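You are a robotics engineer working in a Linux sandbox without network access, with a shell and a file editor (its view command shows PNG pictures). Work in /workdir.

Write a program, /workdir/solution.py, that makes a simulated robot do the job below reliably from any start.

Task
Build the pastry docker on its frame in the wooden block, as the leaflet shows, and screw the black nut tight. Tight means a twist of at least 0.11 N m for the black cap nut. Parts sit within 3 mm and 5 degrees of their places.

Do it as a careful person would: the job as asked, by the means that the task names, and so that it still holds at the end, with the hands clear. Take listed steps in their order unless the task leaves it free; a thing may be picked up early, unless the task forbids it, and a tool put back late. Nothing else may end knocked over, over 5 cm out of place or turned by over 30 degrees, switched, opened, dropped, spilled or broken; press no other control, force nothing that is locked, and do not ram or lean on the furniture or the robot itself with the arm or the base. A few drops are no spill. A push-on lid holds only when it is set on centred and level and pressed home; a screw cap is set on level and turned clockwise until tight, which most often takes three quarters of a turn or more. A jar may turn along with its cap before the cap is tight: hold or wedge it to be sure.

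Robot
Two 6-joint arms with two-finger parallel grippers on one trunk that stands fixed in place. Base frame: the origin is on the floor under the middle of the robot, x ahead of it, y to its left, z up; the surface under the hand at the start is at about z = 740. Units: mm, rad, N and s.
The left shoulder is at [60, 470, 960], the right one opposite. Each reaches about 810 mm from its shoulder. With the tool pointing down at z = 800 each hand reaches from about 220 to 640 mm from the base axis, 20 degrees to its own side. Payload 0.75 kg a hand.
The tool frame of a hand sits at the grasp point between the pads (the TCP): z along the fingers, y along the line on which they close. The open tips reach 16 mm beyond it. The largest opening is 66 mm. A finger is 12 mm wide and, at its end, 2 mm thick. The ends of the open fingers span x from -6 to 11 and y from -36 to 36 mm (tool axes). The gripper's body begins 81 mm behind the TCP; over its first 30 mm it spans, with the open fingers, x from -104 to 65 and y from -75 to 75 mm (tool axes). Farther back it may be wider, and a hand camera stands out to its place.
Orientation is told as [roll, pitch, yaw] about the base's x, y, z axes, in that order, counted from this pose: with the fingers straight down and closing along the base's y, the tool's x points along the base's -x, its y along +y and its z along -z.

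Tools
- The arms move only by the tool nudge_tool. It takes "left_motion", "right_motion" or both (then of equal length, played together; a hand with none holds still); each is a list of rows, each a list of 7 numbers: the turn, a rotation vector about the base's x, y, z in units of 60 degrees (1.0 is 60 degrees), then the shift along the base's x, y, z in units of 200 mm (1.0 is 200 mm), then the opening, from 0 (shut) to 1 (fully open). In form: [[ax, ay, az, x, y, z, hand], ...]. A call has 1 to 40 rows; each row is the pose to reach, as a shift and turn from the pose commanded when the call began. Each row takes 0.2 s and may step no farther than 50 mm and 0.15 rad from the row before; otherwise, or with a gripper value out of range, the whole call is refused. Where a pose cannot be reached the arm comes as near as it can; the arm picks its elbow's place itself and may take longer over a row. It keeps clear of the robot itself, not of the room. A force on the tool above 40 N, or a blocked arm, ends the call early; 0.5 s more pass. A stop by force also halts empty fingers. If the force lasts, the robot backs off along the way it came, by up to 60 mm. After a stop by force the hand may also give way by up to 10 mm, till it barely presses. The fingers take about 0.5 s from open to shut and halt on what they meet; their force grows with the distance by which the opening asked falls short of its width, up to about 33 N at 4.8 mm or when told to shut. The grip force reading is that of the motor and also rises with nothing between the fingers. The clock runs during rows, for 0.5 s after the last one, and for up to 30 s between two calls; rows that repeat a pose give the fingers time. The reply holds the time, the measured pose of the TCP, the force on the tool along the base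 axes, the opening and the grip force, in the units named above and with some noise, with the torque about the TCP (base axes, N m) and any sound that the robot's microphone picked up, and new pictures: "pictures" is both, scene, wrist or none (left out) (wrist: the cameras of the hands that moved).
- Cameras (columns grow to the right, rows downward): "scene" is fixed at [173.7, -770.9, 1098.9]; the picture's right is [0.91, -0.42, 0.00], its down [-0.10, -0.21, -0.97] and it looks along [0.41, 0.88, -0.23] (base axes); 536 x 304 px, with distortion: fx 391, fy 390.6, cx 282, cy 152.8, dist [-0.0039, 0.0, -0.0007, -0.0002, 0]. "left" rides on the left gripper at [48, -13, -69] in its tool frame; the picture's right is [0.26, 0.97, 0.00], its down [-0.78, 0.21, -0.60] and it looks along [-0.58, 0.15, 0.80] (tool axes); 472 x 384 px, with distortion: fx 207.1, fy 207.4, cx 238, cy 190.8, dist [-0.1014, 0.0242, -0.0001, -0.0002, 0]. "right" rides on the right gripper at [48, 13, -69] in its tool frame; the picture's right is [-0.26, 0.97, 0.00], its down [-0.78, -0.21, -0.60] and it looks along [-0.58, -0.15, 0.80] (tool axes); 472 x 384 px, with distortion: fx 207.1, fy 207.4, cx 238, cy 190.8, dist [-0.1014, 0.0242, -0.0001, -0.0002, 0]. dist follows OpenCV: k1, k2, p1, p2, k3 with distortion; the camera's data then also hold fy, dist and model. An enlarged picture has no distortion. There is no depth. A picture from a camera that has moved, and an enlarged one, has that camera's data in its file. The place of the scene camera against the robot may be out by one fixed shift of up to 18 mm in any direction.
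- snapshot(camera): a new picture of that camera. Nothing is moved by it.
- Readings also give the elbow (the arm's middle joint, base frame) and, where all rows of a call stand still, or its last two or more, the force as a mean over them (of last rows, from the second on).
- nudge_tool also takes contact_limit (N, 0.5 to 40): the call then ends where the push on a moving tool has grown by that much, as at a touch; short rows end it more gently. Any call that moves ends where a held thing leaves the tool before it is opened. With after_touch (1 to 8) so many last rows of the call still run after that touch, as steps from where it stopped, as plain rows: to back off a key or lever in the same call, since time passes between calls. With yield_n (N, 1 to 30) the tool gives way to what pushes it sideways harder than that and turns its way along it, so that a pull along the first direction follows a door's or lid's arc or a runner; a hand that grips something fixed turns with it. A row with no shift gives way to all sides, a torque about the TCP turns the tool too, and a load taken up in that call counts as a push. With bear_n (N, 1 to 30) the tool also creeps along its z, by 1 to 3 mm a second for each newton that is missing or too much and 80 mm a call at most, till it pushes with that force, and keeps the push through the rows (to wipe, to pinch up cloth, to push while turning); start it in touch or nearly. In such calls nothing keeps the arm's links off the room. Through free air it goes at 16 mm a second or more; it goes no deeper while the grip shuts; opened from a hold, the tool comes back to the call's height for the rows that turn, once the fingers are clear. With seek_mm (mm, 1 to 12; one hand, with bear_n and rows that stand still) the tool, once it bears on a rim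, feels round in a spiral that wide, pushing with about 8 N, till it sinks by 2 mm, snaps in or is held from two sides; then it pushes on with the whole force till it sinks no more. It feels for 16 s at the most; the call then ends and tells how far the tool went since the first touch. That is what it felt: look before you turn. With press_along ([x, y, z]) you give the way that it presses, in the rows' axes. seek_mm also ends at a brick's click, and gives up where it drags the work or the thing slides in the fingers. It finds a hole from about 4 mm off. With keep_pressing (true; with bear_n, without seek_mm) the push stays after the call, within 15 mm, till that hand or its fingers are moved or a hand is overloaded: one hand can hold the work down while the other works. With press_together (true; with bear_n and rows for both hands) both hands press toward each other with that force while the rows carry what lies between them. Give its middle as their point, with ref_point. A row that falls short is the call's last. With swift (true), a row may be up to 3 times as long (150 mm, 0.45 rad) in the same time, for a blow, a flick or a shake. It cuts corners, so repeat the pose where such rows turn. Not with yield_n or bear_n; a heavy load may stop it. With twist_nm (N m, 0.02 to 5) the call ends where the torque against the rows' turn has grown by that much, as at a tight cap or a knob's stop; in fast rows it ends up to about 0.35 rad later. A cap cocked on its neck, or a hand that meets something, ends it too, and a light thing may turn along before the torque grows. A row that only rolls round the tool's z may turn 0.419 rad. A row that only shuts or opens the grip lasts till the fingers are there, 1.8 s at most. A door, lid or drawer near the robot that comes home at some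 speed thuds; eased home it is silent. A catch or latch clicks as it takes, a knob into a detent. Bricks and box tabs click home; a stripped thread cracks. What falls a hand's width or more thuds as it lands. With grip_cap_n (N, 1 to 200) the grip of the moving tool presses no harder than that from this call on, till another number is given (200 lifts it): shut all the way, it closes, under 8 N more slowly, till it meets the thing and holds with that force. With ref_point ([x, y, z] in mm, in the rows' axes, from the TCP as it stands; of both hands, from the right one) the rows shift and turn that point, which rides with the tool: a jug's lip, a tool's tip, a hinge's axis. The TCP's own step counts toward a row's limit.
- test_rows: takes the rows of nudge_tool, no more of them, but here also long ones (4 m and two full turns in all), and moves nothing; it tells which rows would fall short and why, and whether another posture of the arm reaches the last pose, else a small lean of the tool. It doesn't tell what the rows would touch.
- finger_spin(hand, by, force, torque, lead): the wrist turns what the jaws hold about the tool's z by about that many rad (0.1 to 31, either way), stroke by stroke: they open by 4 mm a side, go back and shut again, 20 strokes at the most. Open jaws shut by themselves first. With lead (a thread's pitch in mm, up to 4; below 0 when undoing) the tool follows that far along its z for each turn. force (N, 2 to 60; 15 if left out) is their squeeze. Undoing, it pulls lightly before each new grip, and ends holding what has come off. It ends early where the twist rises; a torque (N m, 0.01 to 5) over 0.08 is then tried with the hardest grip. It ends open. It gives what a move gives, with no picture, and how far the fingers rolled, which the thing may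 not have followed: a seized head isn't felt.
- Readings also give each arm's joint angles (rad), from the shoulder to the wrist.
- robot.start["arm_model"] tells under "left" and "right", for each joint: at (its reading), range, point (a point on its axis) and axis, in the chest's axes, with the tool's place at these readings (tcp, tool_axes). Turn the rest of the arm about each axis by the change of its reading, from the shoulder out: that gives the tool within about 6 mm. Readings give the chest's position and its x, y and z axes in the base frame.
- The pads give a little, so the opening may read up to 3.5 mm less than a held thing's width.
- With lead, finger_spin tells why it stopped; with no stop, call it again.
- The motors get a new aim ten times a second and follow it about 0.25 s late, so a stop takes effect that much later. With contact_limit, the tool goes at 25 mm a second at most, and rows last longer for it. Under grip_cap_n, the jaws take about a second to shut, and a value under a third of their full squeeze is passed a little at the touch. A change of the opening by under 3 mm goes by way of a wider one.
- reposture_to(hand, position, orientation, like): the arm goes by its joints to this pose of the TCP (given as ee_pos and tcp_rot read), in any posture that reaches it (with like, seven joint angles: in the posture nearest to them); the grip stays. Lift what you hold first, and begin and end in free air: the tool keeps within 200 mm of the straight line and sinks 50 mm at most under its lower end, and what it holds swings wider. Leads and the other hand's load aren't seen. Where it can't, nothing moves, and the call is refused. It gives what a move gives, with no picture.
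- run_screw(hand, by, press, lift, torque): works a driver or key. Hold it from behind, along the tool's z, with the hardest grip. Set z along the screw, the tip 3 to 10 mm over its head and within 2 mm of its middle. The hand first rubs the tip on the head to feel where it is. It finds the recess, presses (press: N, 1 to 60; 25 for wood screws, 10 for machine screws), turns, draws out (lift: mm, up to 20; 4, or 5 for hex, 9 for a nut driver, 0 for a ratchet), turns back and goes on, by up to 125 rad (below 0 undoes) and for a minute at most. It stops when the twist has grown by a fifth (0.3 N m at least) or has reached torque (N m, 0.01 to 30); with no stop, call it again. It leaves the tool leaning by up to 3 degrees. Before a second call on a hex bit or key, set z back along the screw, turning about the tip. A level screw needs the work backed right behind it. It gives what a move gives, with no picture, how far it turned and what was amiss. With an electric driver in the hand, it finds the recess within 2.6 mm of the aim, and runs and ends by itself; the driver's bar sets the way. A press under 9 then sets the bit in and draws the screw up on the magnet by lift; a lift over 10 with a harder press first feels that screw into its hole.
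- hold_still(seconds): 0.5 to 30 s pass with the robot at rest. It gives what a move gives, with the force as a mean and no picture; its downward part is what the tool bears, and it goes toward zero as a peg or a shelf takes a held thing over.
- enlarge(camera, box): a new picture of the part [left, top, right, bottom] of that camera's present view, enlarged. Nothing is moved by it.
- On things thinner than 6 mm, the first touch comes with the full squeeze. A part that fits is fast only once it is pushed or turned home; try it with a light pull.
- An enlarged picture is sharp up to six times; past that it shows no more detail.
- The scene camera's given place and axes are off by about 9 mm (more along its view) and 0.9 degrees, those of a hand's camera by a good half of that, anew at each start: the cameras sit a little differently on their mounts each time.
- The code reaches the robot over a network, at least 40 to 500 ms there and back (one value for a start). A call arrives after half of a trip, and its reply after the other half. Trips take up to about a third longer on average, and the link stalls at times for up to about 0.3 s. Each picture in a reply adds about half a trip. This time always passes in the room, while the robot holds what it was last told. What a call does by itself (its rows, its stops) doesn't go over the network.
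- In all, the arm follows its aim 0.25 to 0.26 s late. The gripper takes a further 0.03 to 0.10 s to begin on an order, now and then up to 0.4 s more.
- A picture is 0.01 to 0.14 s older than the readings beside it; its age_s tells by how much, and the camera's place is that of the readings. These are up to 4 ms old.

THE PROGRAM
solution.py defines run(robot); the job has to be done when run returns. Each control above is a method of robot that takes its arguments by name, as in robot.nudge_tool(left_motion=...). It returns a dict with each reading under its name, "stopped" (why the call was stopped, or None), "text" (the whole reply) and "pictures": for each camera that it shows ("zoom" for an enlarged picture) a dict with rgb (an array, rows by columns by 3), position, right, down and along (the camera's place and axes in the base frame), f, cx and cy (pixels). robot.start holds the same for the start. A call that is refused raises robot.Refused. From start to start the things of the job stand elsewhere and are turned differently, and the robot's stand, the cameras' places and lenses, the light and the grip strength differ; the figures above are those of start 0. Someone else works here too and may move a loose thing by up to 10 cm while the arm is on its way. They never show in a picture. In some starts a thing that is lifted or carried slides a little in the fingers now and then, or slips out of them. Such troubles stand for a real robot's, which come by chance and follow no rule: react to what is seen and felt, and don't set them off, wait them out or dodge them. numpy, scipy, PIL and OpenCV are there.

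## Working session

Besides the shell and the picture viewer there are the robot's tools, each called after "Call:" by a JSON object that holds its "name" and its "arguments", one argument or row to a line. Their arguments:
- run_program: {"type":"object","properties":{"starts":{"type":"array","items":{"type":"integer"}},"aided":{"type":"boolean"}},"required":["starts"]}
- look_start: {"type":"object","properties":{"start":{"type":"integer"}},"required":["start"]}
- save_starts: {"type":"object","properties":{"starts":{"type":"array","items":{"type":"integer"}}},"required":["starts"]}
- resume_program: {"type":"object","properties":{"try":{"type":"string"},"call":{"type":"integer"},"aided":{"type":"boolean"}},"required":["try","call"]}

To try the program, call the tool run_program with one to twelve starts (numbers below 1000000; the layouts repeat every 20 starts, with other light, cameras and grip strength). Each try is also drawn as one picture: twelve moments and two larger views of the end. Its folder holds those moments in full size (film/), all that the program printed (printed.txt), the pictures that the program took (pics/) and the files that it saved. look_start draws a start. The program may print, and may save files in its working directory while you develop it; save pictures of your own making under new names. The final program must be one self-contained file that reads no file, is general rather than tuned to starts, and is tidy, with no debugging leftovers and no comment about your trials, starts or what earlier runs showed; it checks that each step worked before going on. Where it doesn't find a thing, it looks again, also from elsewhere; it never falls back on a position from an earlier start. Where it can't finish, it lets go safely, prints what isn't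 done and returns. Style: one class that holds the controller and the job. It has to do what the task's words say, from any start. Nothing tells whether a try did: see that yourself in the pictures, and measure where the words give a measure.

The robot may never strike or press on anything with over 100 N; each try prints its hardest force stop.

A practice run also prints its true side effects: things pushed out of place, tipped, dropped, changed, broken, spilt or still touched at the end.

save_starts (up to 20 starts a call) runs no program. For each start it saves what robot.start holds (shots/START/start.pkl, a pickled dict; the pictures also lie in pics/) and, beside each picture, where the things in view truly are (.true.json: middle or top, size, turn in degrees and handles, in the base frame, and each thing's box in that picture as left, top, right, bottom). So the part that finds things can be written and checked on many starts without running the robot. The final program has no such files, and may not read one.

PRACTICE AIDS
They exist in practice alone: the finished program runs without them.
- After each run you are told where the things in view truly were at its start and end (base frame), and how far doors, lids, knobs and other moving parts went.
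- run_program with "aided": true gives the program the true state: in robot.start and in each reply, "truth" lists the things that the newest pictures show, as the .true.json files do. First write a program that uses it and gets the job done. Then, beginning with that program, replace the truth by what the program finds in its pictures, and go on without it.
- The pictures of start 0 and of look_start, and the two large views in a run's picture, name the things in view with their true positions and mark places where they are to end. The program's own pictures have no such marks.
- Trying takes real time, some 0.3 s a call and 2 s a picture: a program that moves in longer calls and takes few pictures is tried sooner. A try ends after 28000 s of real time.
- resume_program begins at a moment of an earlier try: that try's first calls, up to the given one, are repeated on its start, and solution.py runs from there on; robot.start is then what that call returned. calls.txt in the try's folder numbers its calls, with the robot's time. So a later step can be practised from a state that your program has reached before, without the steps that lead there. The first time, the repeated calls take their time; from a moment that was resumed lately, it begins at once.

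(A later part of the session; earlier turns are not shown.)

```bash
cd /workdir; wc -l src/*.py; cat src/4_job.py
```

```text
  168 src/1_geom.py
  214 src/2_vision.py
   46 src/2b_blobs.py
  232 src/3_ctrl.py
  590 src/4_job.py
   55 src/9_dev.py
 1305 total

    # ---- getting about

    def axle(self):
        """Points along the axle, from its tip down."""
        return self.tip.frame[:3, 3] - np.outer(np.linspace(0, AXLE_LENGTH, 10), UP)

    def spine(self):
        """Points along the frame at the handle's height, from the axle to the handle's end."""
        way = np.r_[self.handle[:2] - self.tip.frame[:2, 3], 0]
        return self.handle + np.outer(np.linspace(-1, 0.5, 12), way)

    def to_frame(self, points):
        """The shortest way, seen from above, from any of the points to the docker's frame."""
        ways = (self.spine() - np.reshape(points, (-1, 1, 3)))[..., :2].reshape(-1, 2)
        return ways[np.linalg.norm(ways, axis=1).argmin()]

    def with_room(self, arm, goals, kind):
        """Tells at which of the poses the gripper's body keeps off the frame. There has to be one."""
        frame = np.array([carry(inverse(within_reach(arm, goal)), np.r_[self.axle(), self.spine()]) for goal in goals])
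        free = ~((BODY[0] < frame) & (frame < BODY[1])).all(2).any(1)
        if not free.any():
            raise RuntimeError(f"a {kind} lies behind the frame, where the hand has no room")
        return free

    def near_frame(self, points, margin):
        return self.tip is None or np.linalg.norm(self.to_frame(points)) < margin

    def travel(self, arm, goal):
        """Takes the hand to a pose, low and round the frame or else over it, once the other arm is parked."""
        if self.working not in (None, arm):
            self.park(self.working)
        self.working = arm
        start = self.hand(arm)
        straight = np.linspace(start[:3, 3], goal[:3, 3], 21)
        if np.linalg.norm(straight[-1, :2] - straight[0, :2]) < 15:
            return self.glide(arm, goal)
        shares = np.linspace(0, 1, 21)
        bows = [straight - np.outer(np.sin(np.pi * shares), [depth, 0, 0]) for depth in (0, 30, 60, 90, 120)]
        line = next((bow for bow in bows if not self.near_frame(bow, 105)), straight)
        way = [shifted(start, UP * max(0, self.safe_height(line[0]) - line[0, 2]))]
        for point, share in zip(line[2::2], shares[2::2]):
            height = max(point[2], self.safe_height(line[np.abs(shares - share) < 0.16]))
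            way.append(pose([*point[:2], height], between(start, goal, share)[:3, :3]))
        if way[1][2, 3] > way[0][2, 3] and self.near_frame(line[0], 110):
            way[0][2, 3] = way[1][2, 3]
        return self.glide(arm, *way, goal, pace=32)

    def safe_height(self, points):
        """The height at which a hand passes clear of everything at these points."""
        if self.tip is None:
            return TABLE_Z + 80
        return self.tip.frame[2, 3] + 30 if self.near_frame(points, 105) else self.tip.frame[2, 3] - AXLE_LENGTH + 5

    def around(self, arm, reach, heading, height):
        """A point at a reach from the arm's shoulder; the heading counts toward the other arm."""
        heading *= -np.sign(arm.shoulder[1])
        return np.array([*(arm.shoulder[:2] + reach * np.array([np.cos(heading), np.sin(heading)])), height])

    def reaches(self, arm, point, limit=REACH):
        return 230 < np.linalg.norm(point[:2] - arm.shoulder[:2]) < limit

    def park(self, arm):
        """Draws a hand back to its own side, out of the way."""
        place = self.around(arm, 300, 20 * DEG, TABLE_Z + 190)
        self.working = arm
        self.travel(arm, pose(place, leaning(self.heading_to(arm, place), 0)))
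        self.working = None

    # ---- finding things

    def survey_points(self, arm):
        """Points of the table from whose pictures all that an arm reaches is seen."""
        return [self.around(arm, reach, heading * DEG, TABLE_Z) for reach, heading in
                ((560, 25), (560, 57), (380, 45), (400, 10), (600, 3), (660, 40), (660, 20), (710, 30))]

    def scan(self, arm, point, distance):
        """Takes a wide picture toward a point and notes the parts that it seems to show."""
        goal = self.viewpoint(arm, point, distance)
        while goal[2, 3] < self.safe_height(goal[:3, 3]):
            goal = shifted(goal, -10 * goal[:3, 2])
        self.travel(arm, goal)
        view = self.look(arm)
        fresh = [SimpleNamespace(kind=kind, frame=pose(place), sightings=[])
                 for kind in WIDTH for place in spot_parts(view, kind)
                 if self.reaches(arm, place, FAR_REACH)
                 and not self.on_frame(view, place) and not self.is_rejected(kind, place)]
        self.spotted = fresh + [old for old in self.spotted if np.linalg.norm(old.frame[:2, 3] - point[:2]) > 50 and
                                all(new.kind != old.kind or np.linalg.norm(gap(new.frame, old.frame)[:2]) > 45
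                                    for new in fresh)]
        self.note("scan", [(part.kind, part.frame[:2, 3].round().tolist()) for part in fresh])
        return view, sorted(fresh, key=lambda part: np.linalg.norm(part.frame[:2, 3] - point[:2]))

    def is_rejected(self, kind, place):
        """Whether a closer look has already shown that no part of that kind lies at a place."""
        return any(kind == other and np.linalg.norm(place - spot) < 20 for other, spot in self.rejected)

    def on_frame(self, view, place):
        """Whether what is seen toward a place is the stack on the axle."""
        if self.tip is None:
            return False
        return np.linalg.norm(np.cross(self.axle() - place, unit(place - view.frame[:3, 3])), axis=1).min() < 18

    def learn_arm(self, arm):
        """Calibrates an arm and its camera on a wheel, seen from several sides."""
        camera_found, noted = False, self.spotted
        for point in self.survey_points(arm):
            self.travel(arm, self.viewpoint(arm, point, 260))
            camera_found = camera_found or self.find_camera(arm)
            if not camera_found:
                continue
            for wheel in [part for part in self.scan(arm, point, 260)[1] if part.kind == "wheel"][:3]:
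                if self.reaches(arm, wheel.frame[:3, 3]) and self.circle(arm, wheel):
                    arm.calibrated, self.spotted = True, noted
                    self.scan(arm, point, 280)
                    return
                arm.things = []
        raise RuntimeError(f"the {arm.name} arm found no wheel to calibrate on")

    def circle(self, arm, wheel):
        """Measures a wheel from several sides. Tells whether it was seen from all of them."""
        if not self.sight(arm, wheel, 20):
            return False
        for distance, side, lean in ((190, 0, 18), (150, 35, 22), (150, -35, 22), (145, 0, 8), (150, 0, 30)):
            place = wheel.frame[:3, 3]
            heading = self.heading_to(arm, place) + side * DEG
            self.glide(arm, self.viewpoint(arm, place, distance, heading, lean * DEG))
            if not self.sight(arm, wheel, 20):
                return False
        return True

    def find_axle(self):
        """Finds the frame by its handle, then the axle at one end of it. The arm that reaches it builds."""
        self.tip = None
        for outlooks in (((690, 45), (640, 55)), ((690, 25), (690, 65), (520, 55), (520, 25), (660, 5))):
            for arm in (self.builder, self.helper):
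                for reach, heading in outlooks:
                    point = self.around(arm, reach, heading * DEG, TABLE_Z + HANDLE_HEIGHT)
                    view = self.scan(arm, point, 260)[0]
                    for middle, _, way in patches(view, "handle", point[2], (14, 45), (75, 125))[:1]:
                        for place in middle + UP * 47 + np.outer((115, -115), way):
                            if self.reaches(arm, place) and self.confirm_axle(arm, place):
                                self.handle = middle
                                self.builder, self.helper = arm, self.arms[arm is self.arms[0]]
                                return
        raise RuntimeError("the frame's axle was not found")

    def confirm_axle(self, arm, place):
        """Looks for the axle's collar, or for the top wheel on it, and from there for its tip."""
        kind, depth = ("wheel", self.seat((self.level - 1) // 2 * 2)) if self.level else ("collar", self.seat(0))
        self.glide(arm, self.viewpoint(arm, place, 165))
        foot = self.measure(arm, kind, any_spin(kind, pose(place - UP * depth)), 35)
        if foot is None:
            return False
        tip = SimpleNamespace(kind="tip", frame=pose(self.placed(arm, foot)[:3, 3] + UP * depth), sightings=[])
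        if self.sight(arm, tip, 8) or self.sight(arm, tip, 20):
            self.tip = tip
        return self.tip is not None

    def find(self, kind):
        """Gives an arm and a part of that kind that it has just measured. Near parts and the builder's go first."""
        sweep = [(arm, point) for arm in (self.builder, self.helper) for point in self.survey_points(arm)]
        left_to_scan = [(arm, point, distance) for distance in (280, 220) for arm, point in sweep]
        for _ in range(60):
            places = [part.frame[:3, 3] for part in self.spotted if part.kind == kind]
            noted = [(arm, place) for arm in self.arms for place in places if self.reaches(arm, place, FAR_REACH)]
            if noted:
                arm, place = min(noted, key=lambda entry: self.effort(*entry))
                for part in self.scan(arm, place, 190)[1]:
                    if part.kind == kind and np.linalg.norm(part.frame[:2, 3] - place[:2]) < 50:
                        self.spotted = [other for other in self.spotted if other is not part]
                        if kind != "wheel" and self.has_fallen_over(arm, part) or self.sight(arm, part, 14):
                            return arm, part
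                        self.rejected.append((kind, part.frame[:3, 3]))
            elif left_to_scan:
                if len(left_to_scan) == len(sweep):
                    self.rejected = []
                self.scan(*left_to_scan.pop(0))
        raise RuntimeError(f"no {kind} was found within reach")

    def effort(self, arm, place):
        """Ranks how hard it is to fetch a part from a place with an arm."""
        return not self.reaches(arm, place), arm is self.helper, np.linalg.norm(place - self.hand(arm)[:3, 3])

    def has_fallen_over(self, arm, part):
        """Whether a spacer or nut is seen to lie on its side or its dome. If so, its pose is noted."""
        place = part.frame[:3, 3]
        view = self.look(arm, place + UP * 8, WIDTH[part.kind] / 2 + 18)
        frame, score = max((locate(view, part.kind, guesses, 12, (20, 0.03))
                            for guesses in resting_poses(part.kind, place, view.frame[:3, 3])), key=lambda fit: fit[1])
        self.seen(view, part.kind, frame, score)
        if score > GOOD_FIT["fallen"] and tilt_of(frame) > FALLEN:
            part.frame = frame
        return tilt_of(part.frame) > FALLEN

    # ---- handling parts

    def grasp_pose(self, arm, part, side):
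        """Where the hand takes a part: facing the frame if that is near, and turned aside by about side.

        On a wheel the fingers meet two opposite spikes."""
        place = part.frame[:3, 3]
        heading = self.heading_to(arm, place)
        if self.near_frame(place, 95):
            toward = spin_to((0, 0), self.to_frame(place))
            heading += np.clip(wrapped(toward - heading, 2 * np.pi), -1, 1)
            side /= 2
        heading += side
        if part.kind == "wheel":
            heading += wrapped(spin_of(part.frame) - heading, PITCH)
        beyond = 1.0 if part.kind == "nut" else 3.0
        return pose(place + turn(UP * heading) @ [beyond, 0, GRIP_HEIGHT[part.kind]], leaning(heading, LEAN))

    def pick(self, arm, part, side):
        """Grips a part and lifts it. Gives its pose in the hand, or None."""
        arm.opening = min(FULL_OPENING, WIDTH[part.kind] + 22)
        self.travel(arm, shifted(self.grasp_pose(arm, part, side), UP * 40))
        self.glide(arm, shifted(self.grasp_pose(arm, part, side), UP * 7))
        if not self.sight(arm, part, 5):
            return None
        grasp = self.grasp_pose(arm, part, side)
        self.settle(arm, grasp, (1.6, 1.2), 4)
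        if np.abs(gap(self.hand(arm), grasp)[:3]).max() > 3.5:
            return None
        held = inverse(self.hand(arm)) @ part.frame
        held[1, 3] = 0
        self.set_opening(arm, 0)
        self.glide(arm, shifted(self.hand(arm), UP * 25), free=False)
        return self.check_held(arm, part.kind, held)

    def check_held(self, arm, kind, held, askew=10 * DEG):
        """Measures where a part sits in the fingers, between which it may have swung. None if gone or askew."""
        if not self.holding(arm):
            return None
        guesses = [self.hand(arm) @ pose(held[:3, 3], turn([0, pivot * DEG, 0]) @ held[:3, :3])
                   for pivot in ((0, -8, 8, -16, 16, -26, 26) if kind == "wheel" else (0, -8, 8))]
        found = self.measure(arm, kind, guesses, 6, (6, 0.1 if kind == "wheel" else 0.04))
        if found is None:
            return None
        held = inverse(self.hand(arm, found[0])) @ self.placed(arm, found)
        self.note("held", held[:3, 3], "axis", held[:3, 2], "width", self.reading[arm.name + "_grip_width"])
        return held if tilt_of(pose(0, leaning(0, LEAN)) @ held) < askew else None

    @staticmethod
    def holding_at(held, place, heading):
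        """The hand pose that has the held part upright at a place, with the fingers along a heading."""
        axes = leaning(heading, LEAN)
        axes = swing(axes @ held[:3, 2], UP) @ axes
        return pose(place - axes @ held[:3, 3], axes)

    def release(self, arm, kind, height):
        """Lets a part go and lifts the hand straight up to a height."""
        self.set_opening(arm, WIDTH[kind] + 16)
        self.glide(arm, shifted(self.hand(arm), UP * max(0, height - self.hand(arm)[2, 3])), free=False)
        arm.opening = FULL_OPENING

    def free_spot(self):
        """A place on the table that both arms reach and where no part has been seen."""
        middle = (self.builder.shoulder + self.helper.shoulder) / 2
        spots = [np.array([middle[0] + 305, middle[1] + side, TABLE_Z]) for side in (0, 75, -75)]
        return max(spots, key=lambda spot: min([70] + [np.linalg.norm(part.frame[:2, 3] - spot[:2])
                                                       for part in self.spotted]))

    def expect_below(self, arm, kind):
        """Notes that a part which has left the hand is to be looked for under it."""
        self.spotted.append(SimpleNamespace(kind=kind, frame=pose([*self.hand(arm)[:2, 3], TABLE_Z])))

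    def set_down(self, arm, kind):
        """Sets whatever the hand holds on the table between the arms, and opens it."""
        spot = self.free_spot()
        goal = pose(spot + UP * GRIP_HEIGHT[kind], leaning(self.heading_to(arm, spot), LEAN))
< truncated lines 279-289 >
...  self.expect_below(arm, kind)

    def tip_up(self, arm, part):
        """Takes a fallen part across its axis, and tips it toward upright by the hand's lean as it sets it down.

        The hand has room for the whole turn only at the free spot, so a part may need several goes."""
        middle, axis, spot = carry(part.frame, UP * HEIGHT[part.kind] / 2), part.frame[:3, 2], self.free_spot()
        heading = self.heading_to(arm, middle)
        if axis[2] < -0.7:
            heading, first, last = heading - np.sign(arm.shoulder[1]) * 80 * DEG, -22, 58
        else:
            heading += wrapped(spin_to((0, 0), axis) - heading, np.pi)
            first, last = (0, 58) if np.cos(spin_to((0, 0), axis) - heading) > 0 else (42, -15)
        axes = leaning(heading, first * DEG if np.linalg.norm(middle - spot) < 90 else LEAN)
        grasp = pose(middle + 3 * axes[:, 2], axes)
        arm.opening = WIDTH[part.kind] + 22
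        self.travel(arm, shifted(grasp, UP * 45))
        self.settle(arm, grasp, (2.0, 2.0), 3)
        self.set_opening(arm, 0)
        self.glide(arm, shifted(self.hand(arm), UP * 35), free=False)
        goal = pose(spot + UP * (WIDTH[part.kind] / 2 + 4), leaning(0, last * DEG))
        if self.holding(arm) and not self.travel(arm, shifted(goal, UP * 35)):
            self.settle(arm, goal, (8.0, 3.0), 2)
        self.release(arm, part.kind, self.hand(arm)[2, 3] + 45)
        self.expect_below(arm, part.kind)

    def draw_in(self, arm, part):
        """Slides a part that lies too far out to be gripped toward the arm, with the fingertips on top of it."""
        def touch(height, inward=0.0):
            short = inward + (9.0 if part.kind == "wheel" else -2.0)
            offset = turn(UP * heading) @ [-short, 0, HEIGHT[part.kind] + 4 + height]
            return pose(part.frame[:3, 3] + offset, leaning(heading, LEAN))

        heading = self.heading_to(arm, part.frame[:3, 3])
        self.with_room(arm, [touch(0)], part.kind)
        self.travel(arm, touch(25))
        if self.sight(arm, part, 6):
            arm.opening = 8.0
            self.settle(arm, touch(6), (2.5, 2.5), 3)
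            way = np.linalg.norm(part.frame[:2, 3] - arm.shoulder[:2]) - GRIP_REACH + 18
            self.glide(arm, touch(-7), touch(-7, way), pace=5, free=False)
            self.glide(arm, touch(30, way), free=False)
        arm.opening = FULL_OPENING
        self.expect_below(arm, part.kind)

    def fetch(self, kind):
        """Ends with a part of that kind in the builder's hand. Gives its pose there."""
        misses = draws = 0
        for _ in range(16):
            arm, part = self.find(kind)
            if tilt_of(part.frame) > FALLEN:
                self.tip_up(arm, part)
            elif not self.reaches(arm, part.frame[:3, 3], GRIP_REACH + 8 * draws):
                self.draw_in(arm, part)
                draws += 1
            else:
                sides = DEG * np.array([0, 0, 35, -35, 65, -65] if self.reaches(arm, part.frame[:3, 3]) else [0, 25, -25])
                sides = sides[self.with_room(arm, [self.grasp_pose(arm, part, side) for side in sides], kind)]
                held = self.pick(arm, part, sides[misses % len(sides)])
                if held is not None and arm is self.builder:
                    return held
                misses = 0 if self.holding(arm) else misses + 1
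                self.set_down(arm, kind)
        raise RuntimeError(f"a {kind} could not be picked up")

    # ---- stacking

    @staticmethod
    def seat(level):
        """How far below the tip the underside of the part at that level belongs."""
        return AXLE_LENGTH - 10.0 * level

    def axle_heading(self, kind):
        """The fingers' heading at the axle: clear of the frame's bend, or for the nut where its first stroke begins."""
        tip = self.tip.frame[:3, 3]
        heading = self.heading_to(self.builder, tip)
        if kind == "nut":
            return heading + 15 * DEG
        return heading + np.clip(wrapped(spin_to(tip, self.handle) - heading, np.pi), -20 * DEG, 20 * DEG)

    def over_tip(self, held, height):
        """The hand pose that has the held part upright at a height above the tip."""
        place = self.tip.frame[:3, 3] + UP * height
        return self.holding_at(held, place, self.axle_heading(ORDER[self.level]))

    def from_tip(self, held):
        """The way from the axle's tip to the held part."""
        return (self.hand(self.builder) @ held)[:3, 3] - self.tip.frame[:3, 3]

    def line_up(self, kind, held, touched):
        """Measures the tip and the held part from one pose. Gives the part's pose in the hand, or None.

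        A part that has touched the axle may hang on it, and is not carried off to look for the frame."""
        arm = self.builder
        self.travel(arm, self.over_tip(held, 40))
        self.tip.sightings = []
        if not self.holding(arm) or self.sight(arm, self.tip, 6) or self.sight(arm, self.tip, 25) or touched:
            return self.check_held(arm, kind, held)
        self.set_down(arm, kind)
        self.find_axle()
        return None

    def hover(self, held):
        """Brings the held part to just above the tip, centred."""
        self.glide(self.builder, self.over_tip(held, 10))
        for _ in range(5):
            self.glide(self.builder, self.over_tip(held, 3.5), pace=4)
            way = self.from_tip(held)
            if np.hypot(*way[:2]) < 0.9 or way[2] < -1:
                break

    def slip_on(self, held, enough):
        """Lowers the held part lightly on the tip. Tells whether it sank by enough."""
        self.hover(held)
        miss = np.zeros(3)
        for depth in (5, 9):
            self.glide(self.builder, shifted(self.over_tip(held, -depth), -miss), pace=3, free=False)
            way = self.from_tip(held)
            if way[2] < -enough:
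                return True
            miss[:2] = way[:2]
        return False

    def thread(self, kind, held):
        """Puts the held part on the axle, lowers it to its seat and lets go. Tells whether it got there."""
        arm = self.builder
        for attempt in range(8):
            held = self.line_up(kind, held, attempt > 0)
            if held is None:
                break
            if self.slip_on(held, 3.5):
                self.glide(arm, self.over_tip(held, -13), pace=6, free=False)
                seen = self.check_held(arm, kind, held, 22 * DEG)
                if seen is not None and np.hypot(*self.from_tip(seen)[:2]) < 5.5 and self.from_tip(seen)[2] < -6:
                    held = shifted(held, carry(seen, 5 * UP) - carry(held, 5 * UP))
                    self.glide(arm, self.over_tip(held, 1 - self.seat(self.level)), pace=10, free=False)
                    self.release(arm, kind, self.tip.frame[2, 3] + 30)
                    return True
        return False

    def seated(self, kind, depth):
        """Whether a part of that kind is seen on the axle, that far below the tip."""
        arm, place = self.builder, self.tip.frame[:3, 3] - UP * depth
        for side in (0, 25, -25):
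            if side or np.linalg.norm(gap(self.hand(arm), self.tip.frame)[:2]) > 15:
                heading = self.axle_heading("wheel") + side * DEG
                self.travel(arm, pose(self.tip.frame[:3, 3] + UP * 30, leaning(heading, LEAN)))
            found = self.measure(arm, kind, any_spin(kind, pose(place)), 5, (4, 0.02))
            if found:
                miss = self.placed(arm, found)[:3, 3] - place
                if np.hypot(*miss[:2]) < 8 and abs(miss[2]) < 4.5:
                    return True
        return False

    def lost_at_axle(self, kind):
        """Frees the builder's hand after a failure. Tells whether the part had left it over the axle."""
        arm = self.builder
        lost = not self.holding(arm) and np.linalg.norm(gap(self.hand(arm), self.tip.frame)[:2]) < 20
        self.set_down(arm, kind)
        return lost

    def stack(self, kind):
        """Puts the next wheel or spacer on the axle and sees that it sits at its place."""
        for _ in range(6):
            threaded = self.thread(kind, self.fetch(kind))
            if (threaded or self.lost_at_axle(kind)) and self.seated(kind, self.seat(self.level)):
                return
            if threaded:
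                raise RuntimeError(f"a {kind} went on the axle but is not seen at its place")
        raise RuntimeError(f"a {kind} would not go on the axle")

    # ---- the nut

    def nut_grasp(self, place, side):
        """The hand pose on the nut, swung about the axle by side (counterclockwise from above).

        The arm does not reach the axle with its fingers upright, so the leaning hand swings round it."""
        heading = self.heading_to(self.builder, place) + side
        return pose(place + turn(UP * heading) @ [3.0, 0, 5.5], leaning(heading, STROKE_LEAN))

    def start_nut(self, held):
        """Sets the held nut on the tip and gives it a first stroke under a light push. Tells whether it is on.

        Its thread may catch at once, so it is lifted again only if it clearly stands on the rim."""
        arm = self.builder
        for attempt in range(8):
            held = self.line_up("nut", held, attempt > 0)
            if held is None:
                break
            sunk = self.slip_on(held, 2.0)
            seen = self.check_held(arm, "nut", held)
            if self.holding(arm) and (sunk or seen is not None and self.from_tip(seen)[2] < -2):
                held = held if seen is None else seen
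                place = self.tip.frame[:3, 3] - UP * (NUT_SET_ON + 4)
                self.glide(arm, self.holding_at(held, place, self.axle_heading("nut") - 45 * DEG), pace=14, free=False)
                seen = self.check_held(arm, "nut", held)
                if seen is None or self.from_tip(seen)[2] < -1:
                    return True
        return False

    def regrip_nut(self, place, side, force):
        """Opens, swings back to a side, measures the nut and grips it. Gives its place, or None if it is gone."""
        arm = self.builder
        for back_off in (0, 10, 25, 10):
            self.set_opening(arm, WIDTH["nut"] + 14)
            self.glide(arm, shifted(self.nut_grasp(place, side), UP * back_off), pace=33)
            found = self.measure(arm, "nut", [pose(place)], 5, (6, 0.01))
            miss = self.placed(arm, found)[:3, 3] - place if found else None
            if miss is None or np.hypot(*miss[:2]) > 12 or abs(miss[2]) > 5:
                continue
            place = place + miss
            if np.abs(gap(self.hand(arm), self.nut_grasp(place, side))[:3]).max() > 2.5:
                self.settle(arm, self.nut_grasp(place, side), (2.0, 2.0), 3)
            self.note("nut from tip", place - self.tip.frame[:3, 3])
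            if abs(self.set_opening(arm, 0, grip_cap_n=force) - WIDTH["nut"]) < 4:
                self.tip.frame[:2, 3] = place[:2]
                return place
        return None

    def twist(self):
        """The clockwise twist that the builder's motors read."""
        self.note("twist", self.reading[self.builder.name + "_torque"], self.reading[self.builder.name + "_wrist_force"])
        return self.reading[self.builder.name + "_torque"][2]

    def tighten(self, place, idle):
        """Turns the gripped nut on by small steps. Gives the twist that it bears beyond the idle reading."""
        twists = [0.0]
        for side in np.arange(17, -14, -3) * DEG:
            if self.glide(self.builder, self.nut_grasp(place, side), pace=5, free=False):
                break
            twists.append(self.twist() - idle)
            if twists[-1] > AIMED_TWIST and twists[-2] > TIGHT or min(twists[-5:]) > 1.3 * TIGHT:
                return np.mean(twists[-2:])
        return 0.0

    def screw(self):
        """Turns the nut down stroke by stroke until it is tight. Tells whether it stayed on the axle."""
        arm, place = self.builder, self.tip.frame[:3, 3] - UP * NUT_SET_ON
        idle, resisted = [0.0], False
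        for stroke in range(40):
            place = self.regrip_nut(place, 20 * DEG if resisted else STROKE, 200 if resisted else 20)
            if place is None:
                return False
            if resisted:
                twist, resisted = self.tighten(place, np.median(idle)), False
                if twist > TIGHT:
                    print(f"The nut bears a twist of {twist:.2f} N m.")
                    return True
            else:
                end = shifted(self.nut_grasp(place, -STROKE), -UP * (2 if stroke < 3 else 0))
                resisted = self.glide(arm, end, pace=33, free=False, twist_nm=0.13)
                if not resisted:
                    idle.append(self.twist())
                    resisted = idle[-1] > np.median(idle) + TIGHT or stroke > 28
        raise RuntimeError("the nut does not get tight")

    def fit_nut(self):
        """Puts the nut on, screws it tight and sees that it is home."""
        arm = self.builder
        for _ in range(5):
            if self.start_nut(self.fetch("nut")) or self.lost_at_axle("nut") and self.seated("nut", NUT_SET_ON):
                tight = self.screw()
                self.release(arm, "nut", self.tip.frame[2, 3] + 30)
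                if tight and self.seated("nut", NUT_HOME):
                    return
                if tight:
                    raise RuntimeError("the nut is tight but not seen at its place")
            self.set_opening(arm, FULL_OPENING, grip_cap_n=200)
        raise RuntimeError("the nut would not go on the axle")

    # ---- the job

    def build(self):
        for arm in self.arms:
            self.regain_aim(arm)
        for arm in (self.helper, self.builder):
            self.learn_arm(arm)
        self.find_axle()
        for kind in ORDER:
            if kind == "nut":
                self.fit_nut()
            else:
                self.stack(kind)
            self.level += 1
            self.note("=== LEVEL", self.level)

    def clear_away(self):
        """Lets go of whatever is held, safely, and takes the hand away from the work."""
        arm = self.working
        if arm is None:
            return
        kind = ORDER[min(self.level, len(ORDER) - 1)]
        if self.holding(arm) and self.near_frame(self.hand(arm)[:3, 3], 12) and \
                self.hand(arm)[2, 3] < self.tip.frame[2, 3] + 6:
            self.release(arm, kind, self.tip.frame[2, 3] + 30)
        elif self.holding(arm):
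            self.set_down(arm, kind)
        self.park(arm)

    def run(self):
        try:
            self.build()
            print("The docker is built and its nut is tight.")
        except Exception as trouble:
            print(f"Not done: {trouble}. Still to fit: {', '.join(ORDER[self.level:])}.")
        try:
            self.clear_away()
        except self.robot.Refused as trouble:
            print(f"Not done: the hand could not be taken clear ({trouble}).")
```

```bash
cd /workdir; for n in 3 4; do echo "== $n"; awk '/FAR/{f=1} f' runs/028_start$n/log.txt | cut -c1-170 | head -50; done; ls runs/028_start3/pics | tail -60 | head -20
```

```text
== 3
[75 141s] FAR wheel [705. 133. 740.]
[77 145s] scan [('wheel', [625.0, 283.0]), ('spacer', [633.0, 194.0]), ('nut', [517.0, 288.0])]
[79 149s] scan [('spacer', [636.0, 198.0])]
[81 153s] scan []
[83 157s] scan [('wheel', [627.0, 280.0])]
[85 161s] scan [('wheel', [622.0, 281.0]), ('spacer', [630.0, 191.0])]
[87 167s] scan [('wheel', [628.0, 278.0]), ('spacer', [632.0, 198.0]), ('spacer', [575.0, -86.0])]
[89 171s] scan [('wheel', [623.0, 283.0]), ('spacer', [630.0, 194.0])]
[91 175s] scan [('wheel', [623.0, 285.0]), ('spacer', [630.0, 197.0])]
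[94 183s] scan [('wheel', [611.0, -232.0]), ('wheel', [635.0, -292.0]), ('spacer', [523.0, -281.0]), ('spacer', [661.0, -202.0])]
[96 187s] scan [('spacer', [665.0, -207.0])]
[98 191s] scan [('spacer', [529.0, -282.0])]
[100 195s] scan [('wheel', [639.0, -288.0]), ('spacer', [524.0, -276.0])]
[102 199s] scan [('wheel', [634.0, -288.0]), ('wheel', [610.0, -229.0]), ('spacer', [660.0, -198.0])]
[104 205s] scan [('wheel', [610.0, -236.0]), ('wheel', [638.0, -285.0]), ('spacer', [660.0, -205.0])]
[106 209s] scan [('wheel', [609.0, -233.0]), ('wheel', [632.0, -292.0]), ('spacer', [658.0, -202.0])]
[108 213s] scan [('wheel', [608.0, -235.0]), ('wheel', [631.0, -294.0]), ('spacer', [657.0, -205.0])]
[111 223s] scan [('wheel', [625.0, 283.0]), ('spacer', [633.0, 194.0]), ('nut', [517.0, 288.0])]
[113 227s] scan []
[115 231s] scan []
[117 235s] scan [('wheel', [629.0, 279.0])]
[119 239s] scan [('wheel', [623.0, 279.0])]
[121 245s] scan [('spacer', [632.0, 198.0])]
[123 249s] scan [('wheel', [623.0, 284.0]), ('wheel', [688.0, 138.0]), ('spacer', [630.0, 194.0])]
[125 253s] scan [('spacer', [630.0, 198.0])]
[127 257s] scan [('spacer', [630.0, 197.0])]
[130 267s] scan [('wheel', [612.0, -233.0]), ('wheel', [635.0, -292.0]), ('spacer', [523.0, -282.0]), ('spacer', [661.0, -202.0])]
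[132 271s] scan []
[134 275s] scan [('spacer', [529.0, -282.0])]
[136 279s] scan [('wheel', [640.0, -287.0])]
[138 283s] scan [('wheel', [633.0, -287.0])]
[140 289s] scan [('wheel', [611.0, -236.0]), ('spacer', [660.0, -206.0]), ('nut', [559.0, 79.0])]
[142 293s] scan [('wheel', [611.0, -232.0]), ('wheel', [632.0, -292.0]), ('spacer', [658.0, -202.0])]
[144 297s] scan [('wheel', [617.0, -233.0]), ('wheel', [636.0, -293.0]), ('spacer', [657.0, -205.0]), ('nut', [552.0, 97.0])]
== 4
[66 125s] FAR wheel [702.  85. 740.]
[68 129s] scan [('wheel', [634.0, 298.0]), ('wheel', [677.0, 95.0]), ('spacer', [633.0, 208.0]), ('nut', [526.0, 311.0])]
[70 133s] scan [('wheel', [681.0, 95.0]), ('spacer', [631.0, 214.0])]
[71 133s] seen wheel [683.96  93.81 741.09] axis [0.09 0.04] score 0.69
[71 133s]    TRUE spiked wheel [673.0, 86.0, 745.0] tilt 0 yaw -99.0
[71 133s] calibration [ 0.    0.1  -0.16 -2.02 -1.7   0.83 -0.49 -0.05 -0.03] rms 0.62
[73 139s] seen wheel [683.05  93.48 741.4 ] axis [-0.12 -0.12] score 0.72
[73 139s]    TRUE spiked wheel [673.0, 86.0, 745.0] tilt 0 yaw -99.0
[73 139s] calibration [ 0.    0.04 -0.2  -1.96 -1.63  0.77 -0.48 -0.02 -0.02] rms 0.63
[74 141s] settle [-0.64 -0.67 -0.47] [ 8.16 13.79 -0.06]
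[78 153s] scan [('wheel', [632.0, 303.0]), ('wheel', [644.0, 115.0]), ('spacer', [632.0, 213.0])]
[80 157s] scan [('wheel', [634.0, 298.0]), ('wheel', [644.0, 115.0]), ('wheel', [562.0, 76.0]), ('spacer', [634.0, 208.0]), ('nut', [526.0, 312.0])]
[82 161s] scan [('wheel', [647.0, 113.0]), ('spacer', [642.0, 212.0])]
[84 165s] scan [('nut', [530.0, 310.0])]
[86 169s] scan [('wheel', [634.0, 294.0]), ('nut', [526.0, 308.0])]
[88 173s] scan [('wheel', [629.0, 296.0]), ('spacer', [628.0, 207.0])]
[90 179s] scan [('wheel', [645.0, 114.0]), ('spacer', [636.0, 213.0])]
[92 183s] scan [('wheel', [630.0, 299.0]), ('wheel', [643.0, 118.0]), ('spacer', [631.0, 210.0])]
[94 187s] scan [('wheel', [632.0, 303.0]), ('wheel', [645.0, 115.0]), ('spacer', [632.0, 214.0])]
[97 194s] scan [('wheel', [511.0, -187.0]), ('wheel', [620.0, -268.0]), ('spacer', [507.0, -277.0]), ('spacer', [630.0, -175.0])]
[99 198s] scan [('wheel', [516.0, -189.0]), ('spacer', [634.0, -178.0])]
[101 202s] scan [('wheel', [519.0, -183.0])]
[103 206s] scan [('wheel', [624.0, -264.0])]
[105 210s] scan [('wheel', [616.0, -266.0])]
[107 216s] scan [('wheel', [520.0, -187.0]), ('wheel', [621.0, -269.0]), ('wheel', [717.0, -167.0]), ('wheel', [767.0, -202.0]), ('spacer', [630.0, -179.0])]
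[109 220s] scan [('wheel', [617.0, -269.0]), ('spacer', [626.0, -177.0])]
[111 224s] scan [('wheel', [619.0, -271.0]), ('spacer', [627.0, -179.0])]
[114 233s] scan [('wheel', [635.0, 299.0]), ('wheel', [641.0, 116.0]), ('spacer', [634.0, 208.0]), ('nut', [526.0, 313.0])]
[116 237s] scan [('wheel', [648.0, 113.0])]
[118 241s] scan []
[120 245s] scan [('wheel', [636.0, 293.0])]
[122 249s] scan [('wheel', [629.0, 295.0])]
[124 255s] scan [('wheel', [645.0, 113.0]), ('spacer', [635.0, 213.0])]
[126 259s] scan [('wheel', [630.0, 300.0]), ('wheel', [644.0, 117.0]), ('spacer', [630.0, 209.0])]
[128 263s] scan [('wheel', [639.0, 300.0]), ('wheel', [645.0, 115.0]), ('spacer', [631.0, 213.0])]
[131 273s] scan [('wheel', [620.0, -269.0]), ('wheel', [510.0, -187.0]), ('spacer', [507.0, -277.0]), ('spacer', [630.0, -174.0])]
[133 277s] scan []
[135 280s] scan [('wheel', [520.0, -183.0])]
[137 284s] scan [('wheel', [627.0, -264.0])]
[139 288s] scan [('wheel', [620.0, -271.0]), ('wheel', [735.0, -146.0]), ('wheel', [722.0, -187.0])]
[141 294s] scan [('wheel', [624.0, -263.0]), ('spacer', [630.0, -180.0])]
[143 298s] scan [('wheel', [616.0, -270.0]), ('spacer', [626.0, -176.0])]
[145 302s] scan [('wheel', [628.0, -270.0]), ('spacer', [626.0, -179.0])]
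103_left.json
103_left.png
106_left.json
106_left.png
108_left.json
108_left.png
111_left.json
111_left.png
113_left.json
113_left.png
117_right.json
117_right.png
119_right.json
119_right.png
121_right.json
121_right.png
124_right.json
124_right.png
126_right.json
126_right.png
```

```bash
cd /workdir; cat src/1_geom.py src/2b_blobs.py
```

```text
"""Builds the pastry docker: wheels and spacers in turn onto the axle, then the cap nut, screwed tight.

The arms are soft and their readings are off by several degrees, so all fine work is measured with
the hand cameras: outlines of the parts are fitted to enlarged pictures, and the same fits calibrate
the arms as the job goes on. Lengths are in mm, angles in rad.
"""
from itertools import product
from types import SimpleNamespace

import cv2
import numpy as np
from scipy.ndimage import map_coordinates
from scipy.optimize import least_squares
from scipy.spatial.transform import Rotation

DEG = np.pi / 180
UP = np.array([0.0, 0.0, 1.0])
TOOL_DOWN = np.diag([-1.0, 1.0, -1.0])
TABLE_Z = 740.0

# The leaflet's order, and the parts' measures. A part's origin is the middle of its underside.
ORDER = ("wheel", "spacer", "wheel", "spacer", "wheel", "spacer", "wheel", "nut")
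WIDTH = {"wheel": 51.0, "spacer": 19.0, "nut": 26.0}
HEIGHT = {"wheel": 10.0, "spacer": 10.0, "nut": 17.0}
GRIP_HEIGHT = {"wheel": 3.0, "spacer": 3.8, "nut": 6.0}
GOOD_FIT = {"wheel": 0.38, "spacer": 0.38, "nut": 0.48, "tip": 0.52, "collar": 0.55, "fingers": 0.6,
            "fallen": 0.5}
PITCH = 30 * DEG
FALLEN = 45 * DEG
AXLE_LENGTH = 81.5
HANDLE_HEIGHT = 78.0

# The nut: how far below the tip its underside lies when set on and when home, the swing of the hand
# to each side in a stroke, and the twists (N m) that it must have and that are aimed at.
NUT_SET_ON, NUT_HOME = 3.5, 9.5
STROKE = 50 * DEG
STROKE_LEAN = 31 * DEG
TIGHT, AIMED_TWIST = 0.11, 0.23

# Weights of red, green and blue that make a part brighter than whatever lies behind it.
TINT = {"wheel": (-0.75, 0.0, 1.0), "spacer": (0.7, -1.0, 0.0), "nut": (-0.6, -0.6, 0.3),
        "collar": (-0.9, 0.0, 1.0), "tip": (-0.9, 0.0, 1.0), "fingers": (-0.5, -0.3, 0.0)}

# The arms: the joints that move, how far friction holds each behind its aim, and where the fingers end.
JOINTS = [0, 1, 3, 4, 5, 6]
FRICTION = np.array([0.0046, 0.0135, 0.007, 0.0025, 0.003, 0.005])
FINGERTIPS = np.array([3.4, 0.0, 16.0])
FULL_OPENING = 66.0
ARM_LENGTH, WRIST_REACH, WRIST_BEND = 606.0, 584.0, 0.17

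# The fingers' usual lean and how far from the shoulder they work with it; then, leaning farther out,
# how far they can still grip a part, and how far they can touch it.
LEAN = 24 * DEG
REACH, GRIP_REACH, FAR_REACH = 675.0, 700.0, 765.0

# The corners of the box that the bulk of the gripper's body fills, from the fingers' ends.
BODY = np.array([[-95.0, -63.0, -300.0], [50.0, 63.0, -109.0]])


# ---------------------------------------------------------------------------------------- geometry

def turn(vector):
    return cv2.Rodrigues(np.array(vector, float))[0]


def turn_of(matrix):
    return Rotation.from_matrix(matrix).as_rotvec()


def unit(vector):
    return vector / np.maximum(np.linalg.norm(vector, axis=-1, keepdims=True), 1e-9)


def swing(start, end):
    """The shortest turn that takes one direction into another."""
    axis = np.cross(start, end)
    return turn(unit(axis) * np.arctan2(np.linalg.norm(axis), np.dot(start, end)))


def pose(position, axes=np.eye(3)):
    matrix = np.eye(4)
    matrix[:3, :3], matrix[:3, 3] = axes, position
    return matrix


def inverse(frame):
    return pose(-frame[:3, :3].T @ frame[:3, 3], frame[:3, :3].T)


def carry(frame, points):
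    return np.asarray(points, float) @ frame[:3, :3].T + frame[:3, 3]


def shifted(frame, shift):
    return pose(frame[:3, 3] + shift, frame[:3, :3])


def gap(start, end):
    """Shift and turn from one pose to another, along the base's axes."""
    return np.r_[end[:3, 3] - start[:3, 3], turn_of(end[:3, :3] @ start[:3, :3].T)]


def spin_of(frame):
    """How far a pose is turned about the vertical."""
    level = swing(frame[:3, 2], UP) @ frame[:3, 0]
    return np.arctan2(level[1], level[0])


def spin_to(start, end):
    return np.arctan2(end[1] - start[1], end[0] - start[0])


def wrapped(angle, period):
    return (angle + period / 2) % period - period / 2


def tilt_of(frame):
    return np.arccos(np.clip(frame[2, 2], -1, 1))


def between(start, end, share):
    """The pose at that share of the way from one pose to another."""
    change = gap(start, end) * share
    return pose(start[:3, 3] + change[:3], turn(change[3:]) @ start[:3, :3])


def leaning(heading, lean):
    """Tool axes with the jaws level and the fingers leaning out along a heading."""
    return turn(UP * heading) @ turn([0, -lean, 0]) @ TOOL_DOWN


def chain(arm, joints):
    """The pose of the fingertips at these joint angles, and how it changes with each joint."""
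    frame, axes, points = np.eye(4), [], []
    for axis, point, angle in zip(arm.axes, arm.points, joints - arm.home_joints):
        axes.append(frame[:3, :3] @ axis)
        points.append(carry(frame, point))
        rotation = turn(axis * angle)
        frame = frame @ pose(point - rotation @ point, rotation)
    frame, axes = frame @ arm.home, np.array(axes)
    return frame, np.r_[np.cross(axes, frame[:3, 3] - points).T, axes.T]


def within_reach(arm, goal):
    """The goal, with the fingers leaning out if the wrist would not get there, or back if it would come straight."""
    for _ in range(90):
        wrist = carry(goal, arm.wrist) - arm.shoulder
        stretch, outward = np.linalg.norm(wrist), unit(np.cross(wrist, UP))
        forearm = turn(-outward * np.arccos(min(stretch / ARM_LENGTH, 1))) @ unit(wrist)
        if stretch < WRIST_REACH and np.linalg.norm(np.cross(goal[:3, 2], forearm)) > WRIST_BEND:
            break
        goal = pose(goal[:3, 3], turn(outward * (0.5 if stretch > WRIST_REACH else -0.5) * DEG) @ goal[:3, :3])
    return goal


def solve_joints(arm, goal, joints):
    """Joint angles near the given ones that bring the fingertips to a pose, the elbow kept bent."""
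    scale = np.repeat([1.0, 200.0], 3)
    for _ in range(40):
        frame, slopes = chain(arm, joints)
        miss, slopes = gap(frame, goal) * scale, slopes * scale[:, None]
        if np.linalg.norm(miss) < 0.01:
            break
        step = np.linalg.solve(slopes.T @ slopes + 4 * np.eye(6), slopes.T @ miss)
        joints = joints + step * min(1.0, 0.25 / np.abs(step).max())
        joints[2] = max(joints[2], 0.25)
    return joints



def patches(view, kind, height, widths, lengths):
    """Patches that stand out from their surroundings in a kind's colour, laid on the level plane at that height.

    Gives the middle, length and direction of each. Many thresholds are tried, as cameras have colour casts,
    and wheels are also tried without their spikes, which may join them to other white things."""
    rgb = cv2.GaussianBlur(view.rgb, (0, 0), 0.6)
    red, green, blue = np.log(np.moveaxis(rgb / np.percentile(rgb[..., 0], 75), -1, 0) + 0.04)
    if kind == "wheel":
        cue, levels, contrast = blue - red + np.minimum(blue + 0.9, 0), np.arange(-0.6, 0, 0.05), 0.1
    elif kind == "nut":
        cue, levels, contrast = blue - 2 * red, np.arange(-0.2, 1.1, 0.15), 0.35
    else:
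        cue, levels, contrast = red - green, np.arange(0.45, 0.95, 0.12), 0.1
    cues = [cue] + [cv2.morphologyEx(cue, cv2.MORPH_OPEN, cv2.getStructuringElement(cv2.MORPH_ELLIPSE, (size, size)))
                    for size in (5, 7) if kind == "wheel"]
    found = []
    for cue, level in product(cues, levels):
        for contour in cv2.findContours(np.uint8(cue > level), cv2.RETR_LIST, cv2.CHAIN_APPROX_NONE)[0]:
            if not 20 < -cv2.contourArea(contour, True) < 20000:
                continue
            middle, sides, angle = cv2.minAreaRect(np.float32(on_level(view, contour[:, 0], height)[:, :2]))
            if not (widths[0] < min(sides) < widths[1] and lengths[0] < max(sides) < lengths[1]
                    and np.linalg.norm(middle - view.frame[:2, 3]) < 420):
                continue
            patch = cv2.drawContours(np.zeros(cue.shape, np.uint8), [contour], 0, 1, -1)
            around = cv2.dilate(patch, np.ones((11, 11))) > cv2.dilate(patch, np.ones((5, 5)))
            margin = min(np.median(cue[patch > 0]) - level, level - np.percentile(cue[around], 60))
            if margin > contrast:
                way = turn(UP * (angle + 90 * (sides[1] > sides[0])) * DEG)[:, 0]
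                found.append((margin, np.array([*middle, height]), max(sides), way))
    return [entry[1:] for entry in sorted(found, key=lambda entry: -entry[0])]


def spot_parts(view, kind):
    """Rough places of what a wide picture shows in the colour and size of a part, or of two wheels that touch."""
    width, places = WIDTH[kind], []
    single = 1.15 * width + 1.3 * HEIGHT[kind]
    for middle, length, way in patches(view, kind, TABLE_Z + 5 + HEIGHT[kind] / 2, (0.6 * width, single),
                                       (0, 2.2 * width if kind == "wheel" else single)):
        for side in (0,) if length < single else (1, -1):
            place = middle + side * way * (length - width) / 2 - UP * HEIGHT[kind] / 2
            if all(np.linalg.norm(place - other) > 0.6 * width for other in places):
                places.append(place)
    return places
```

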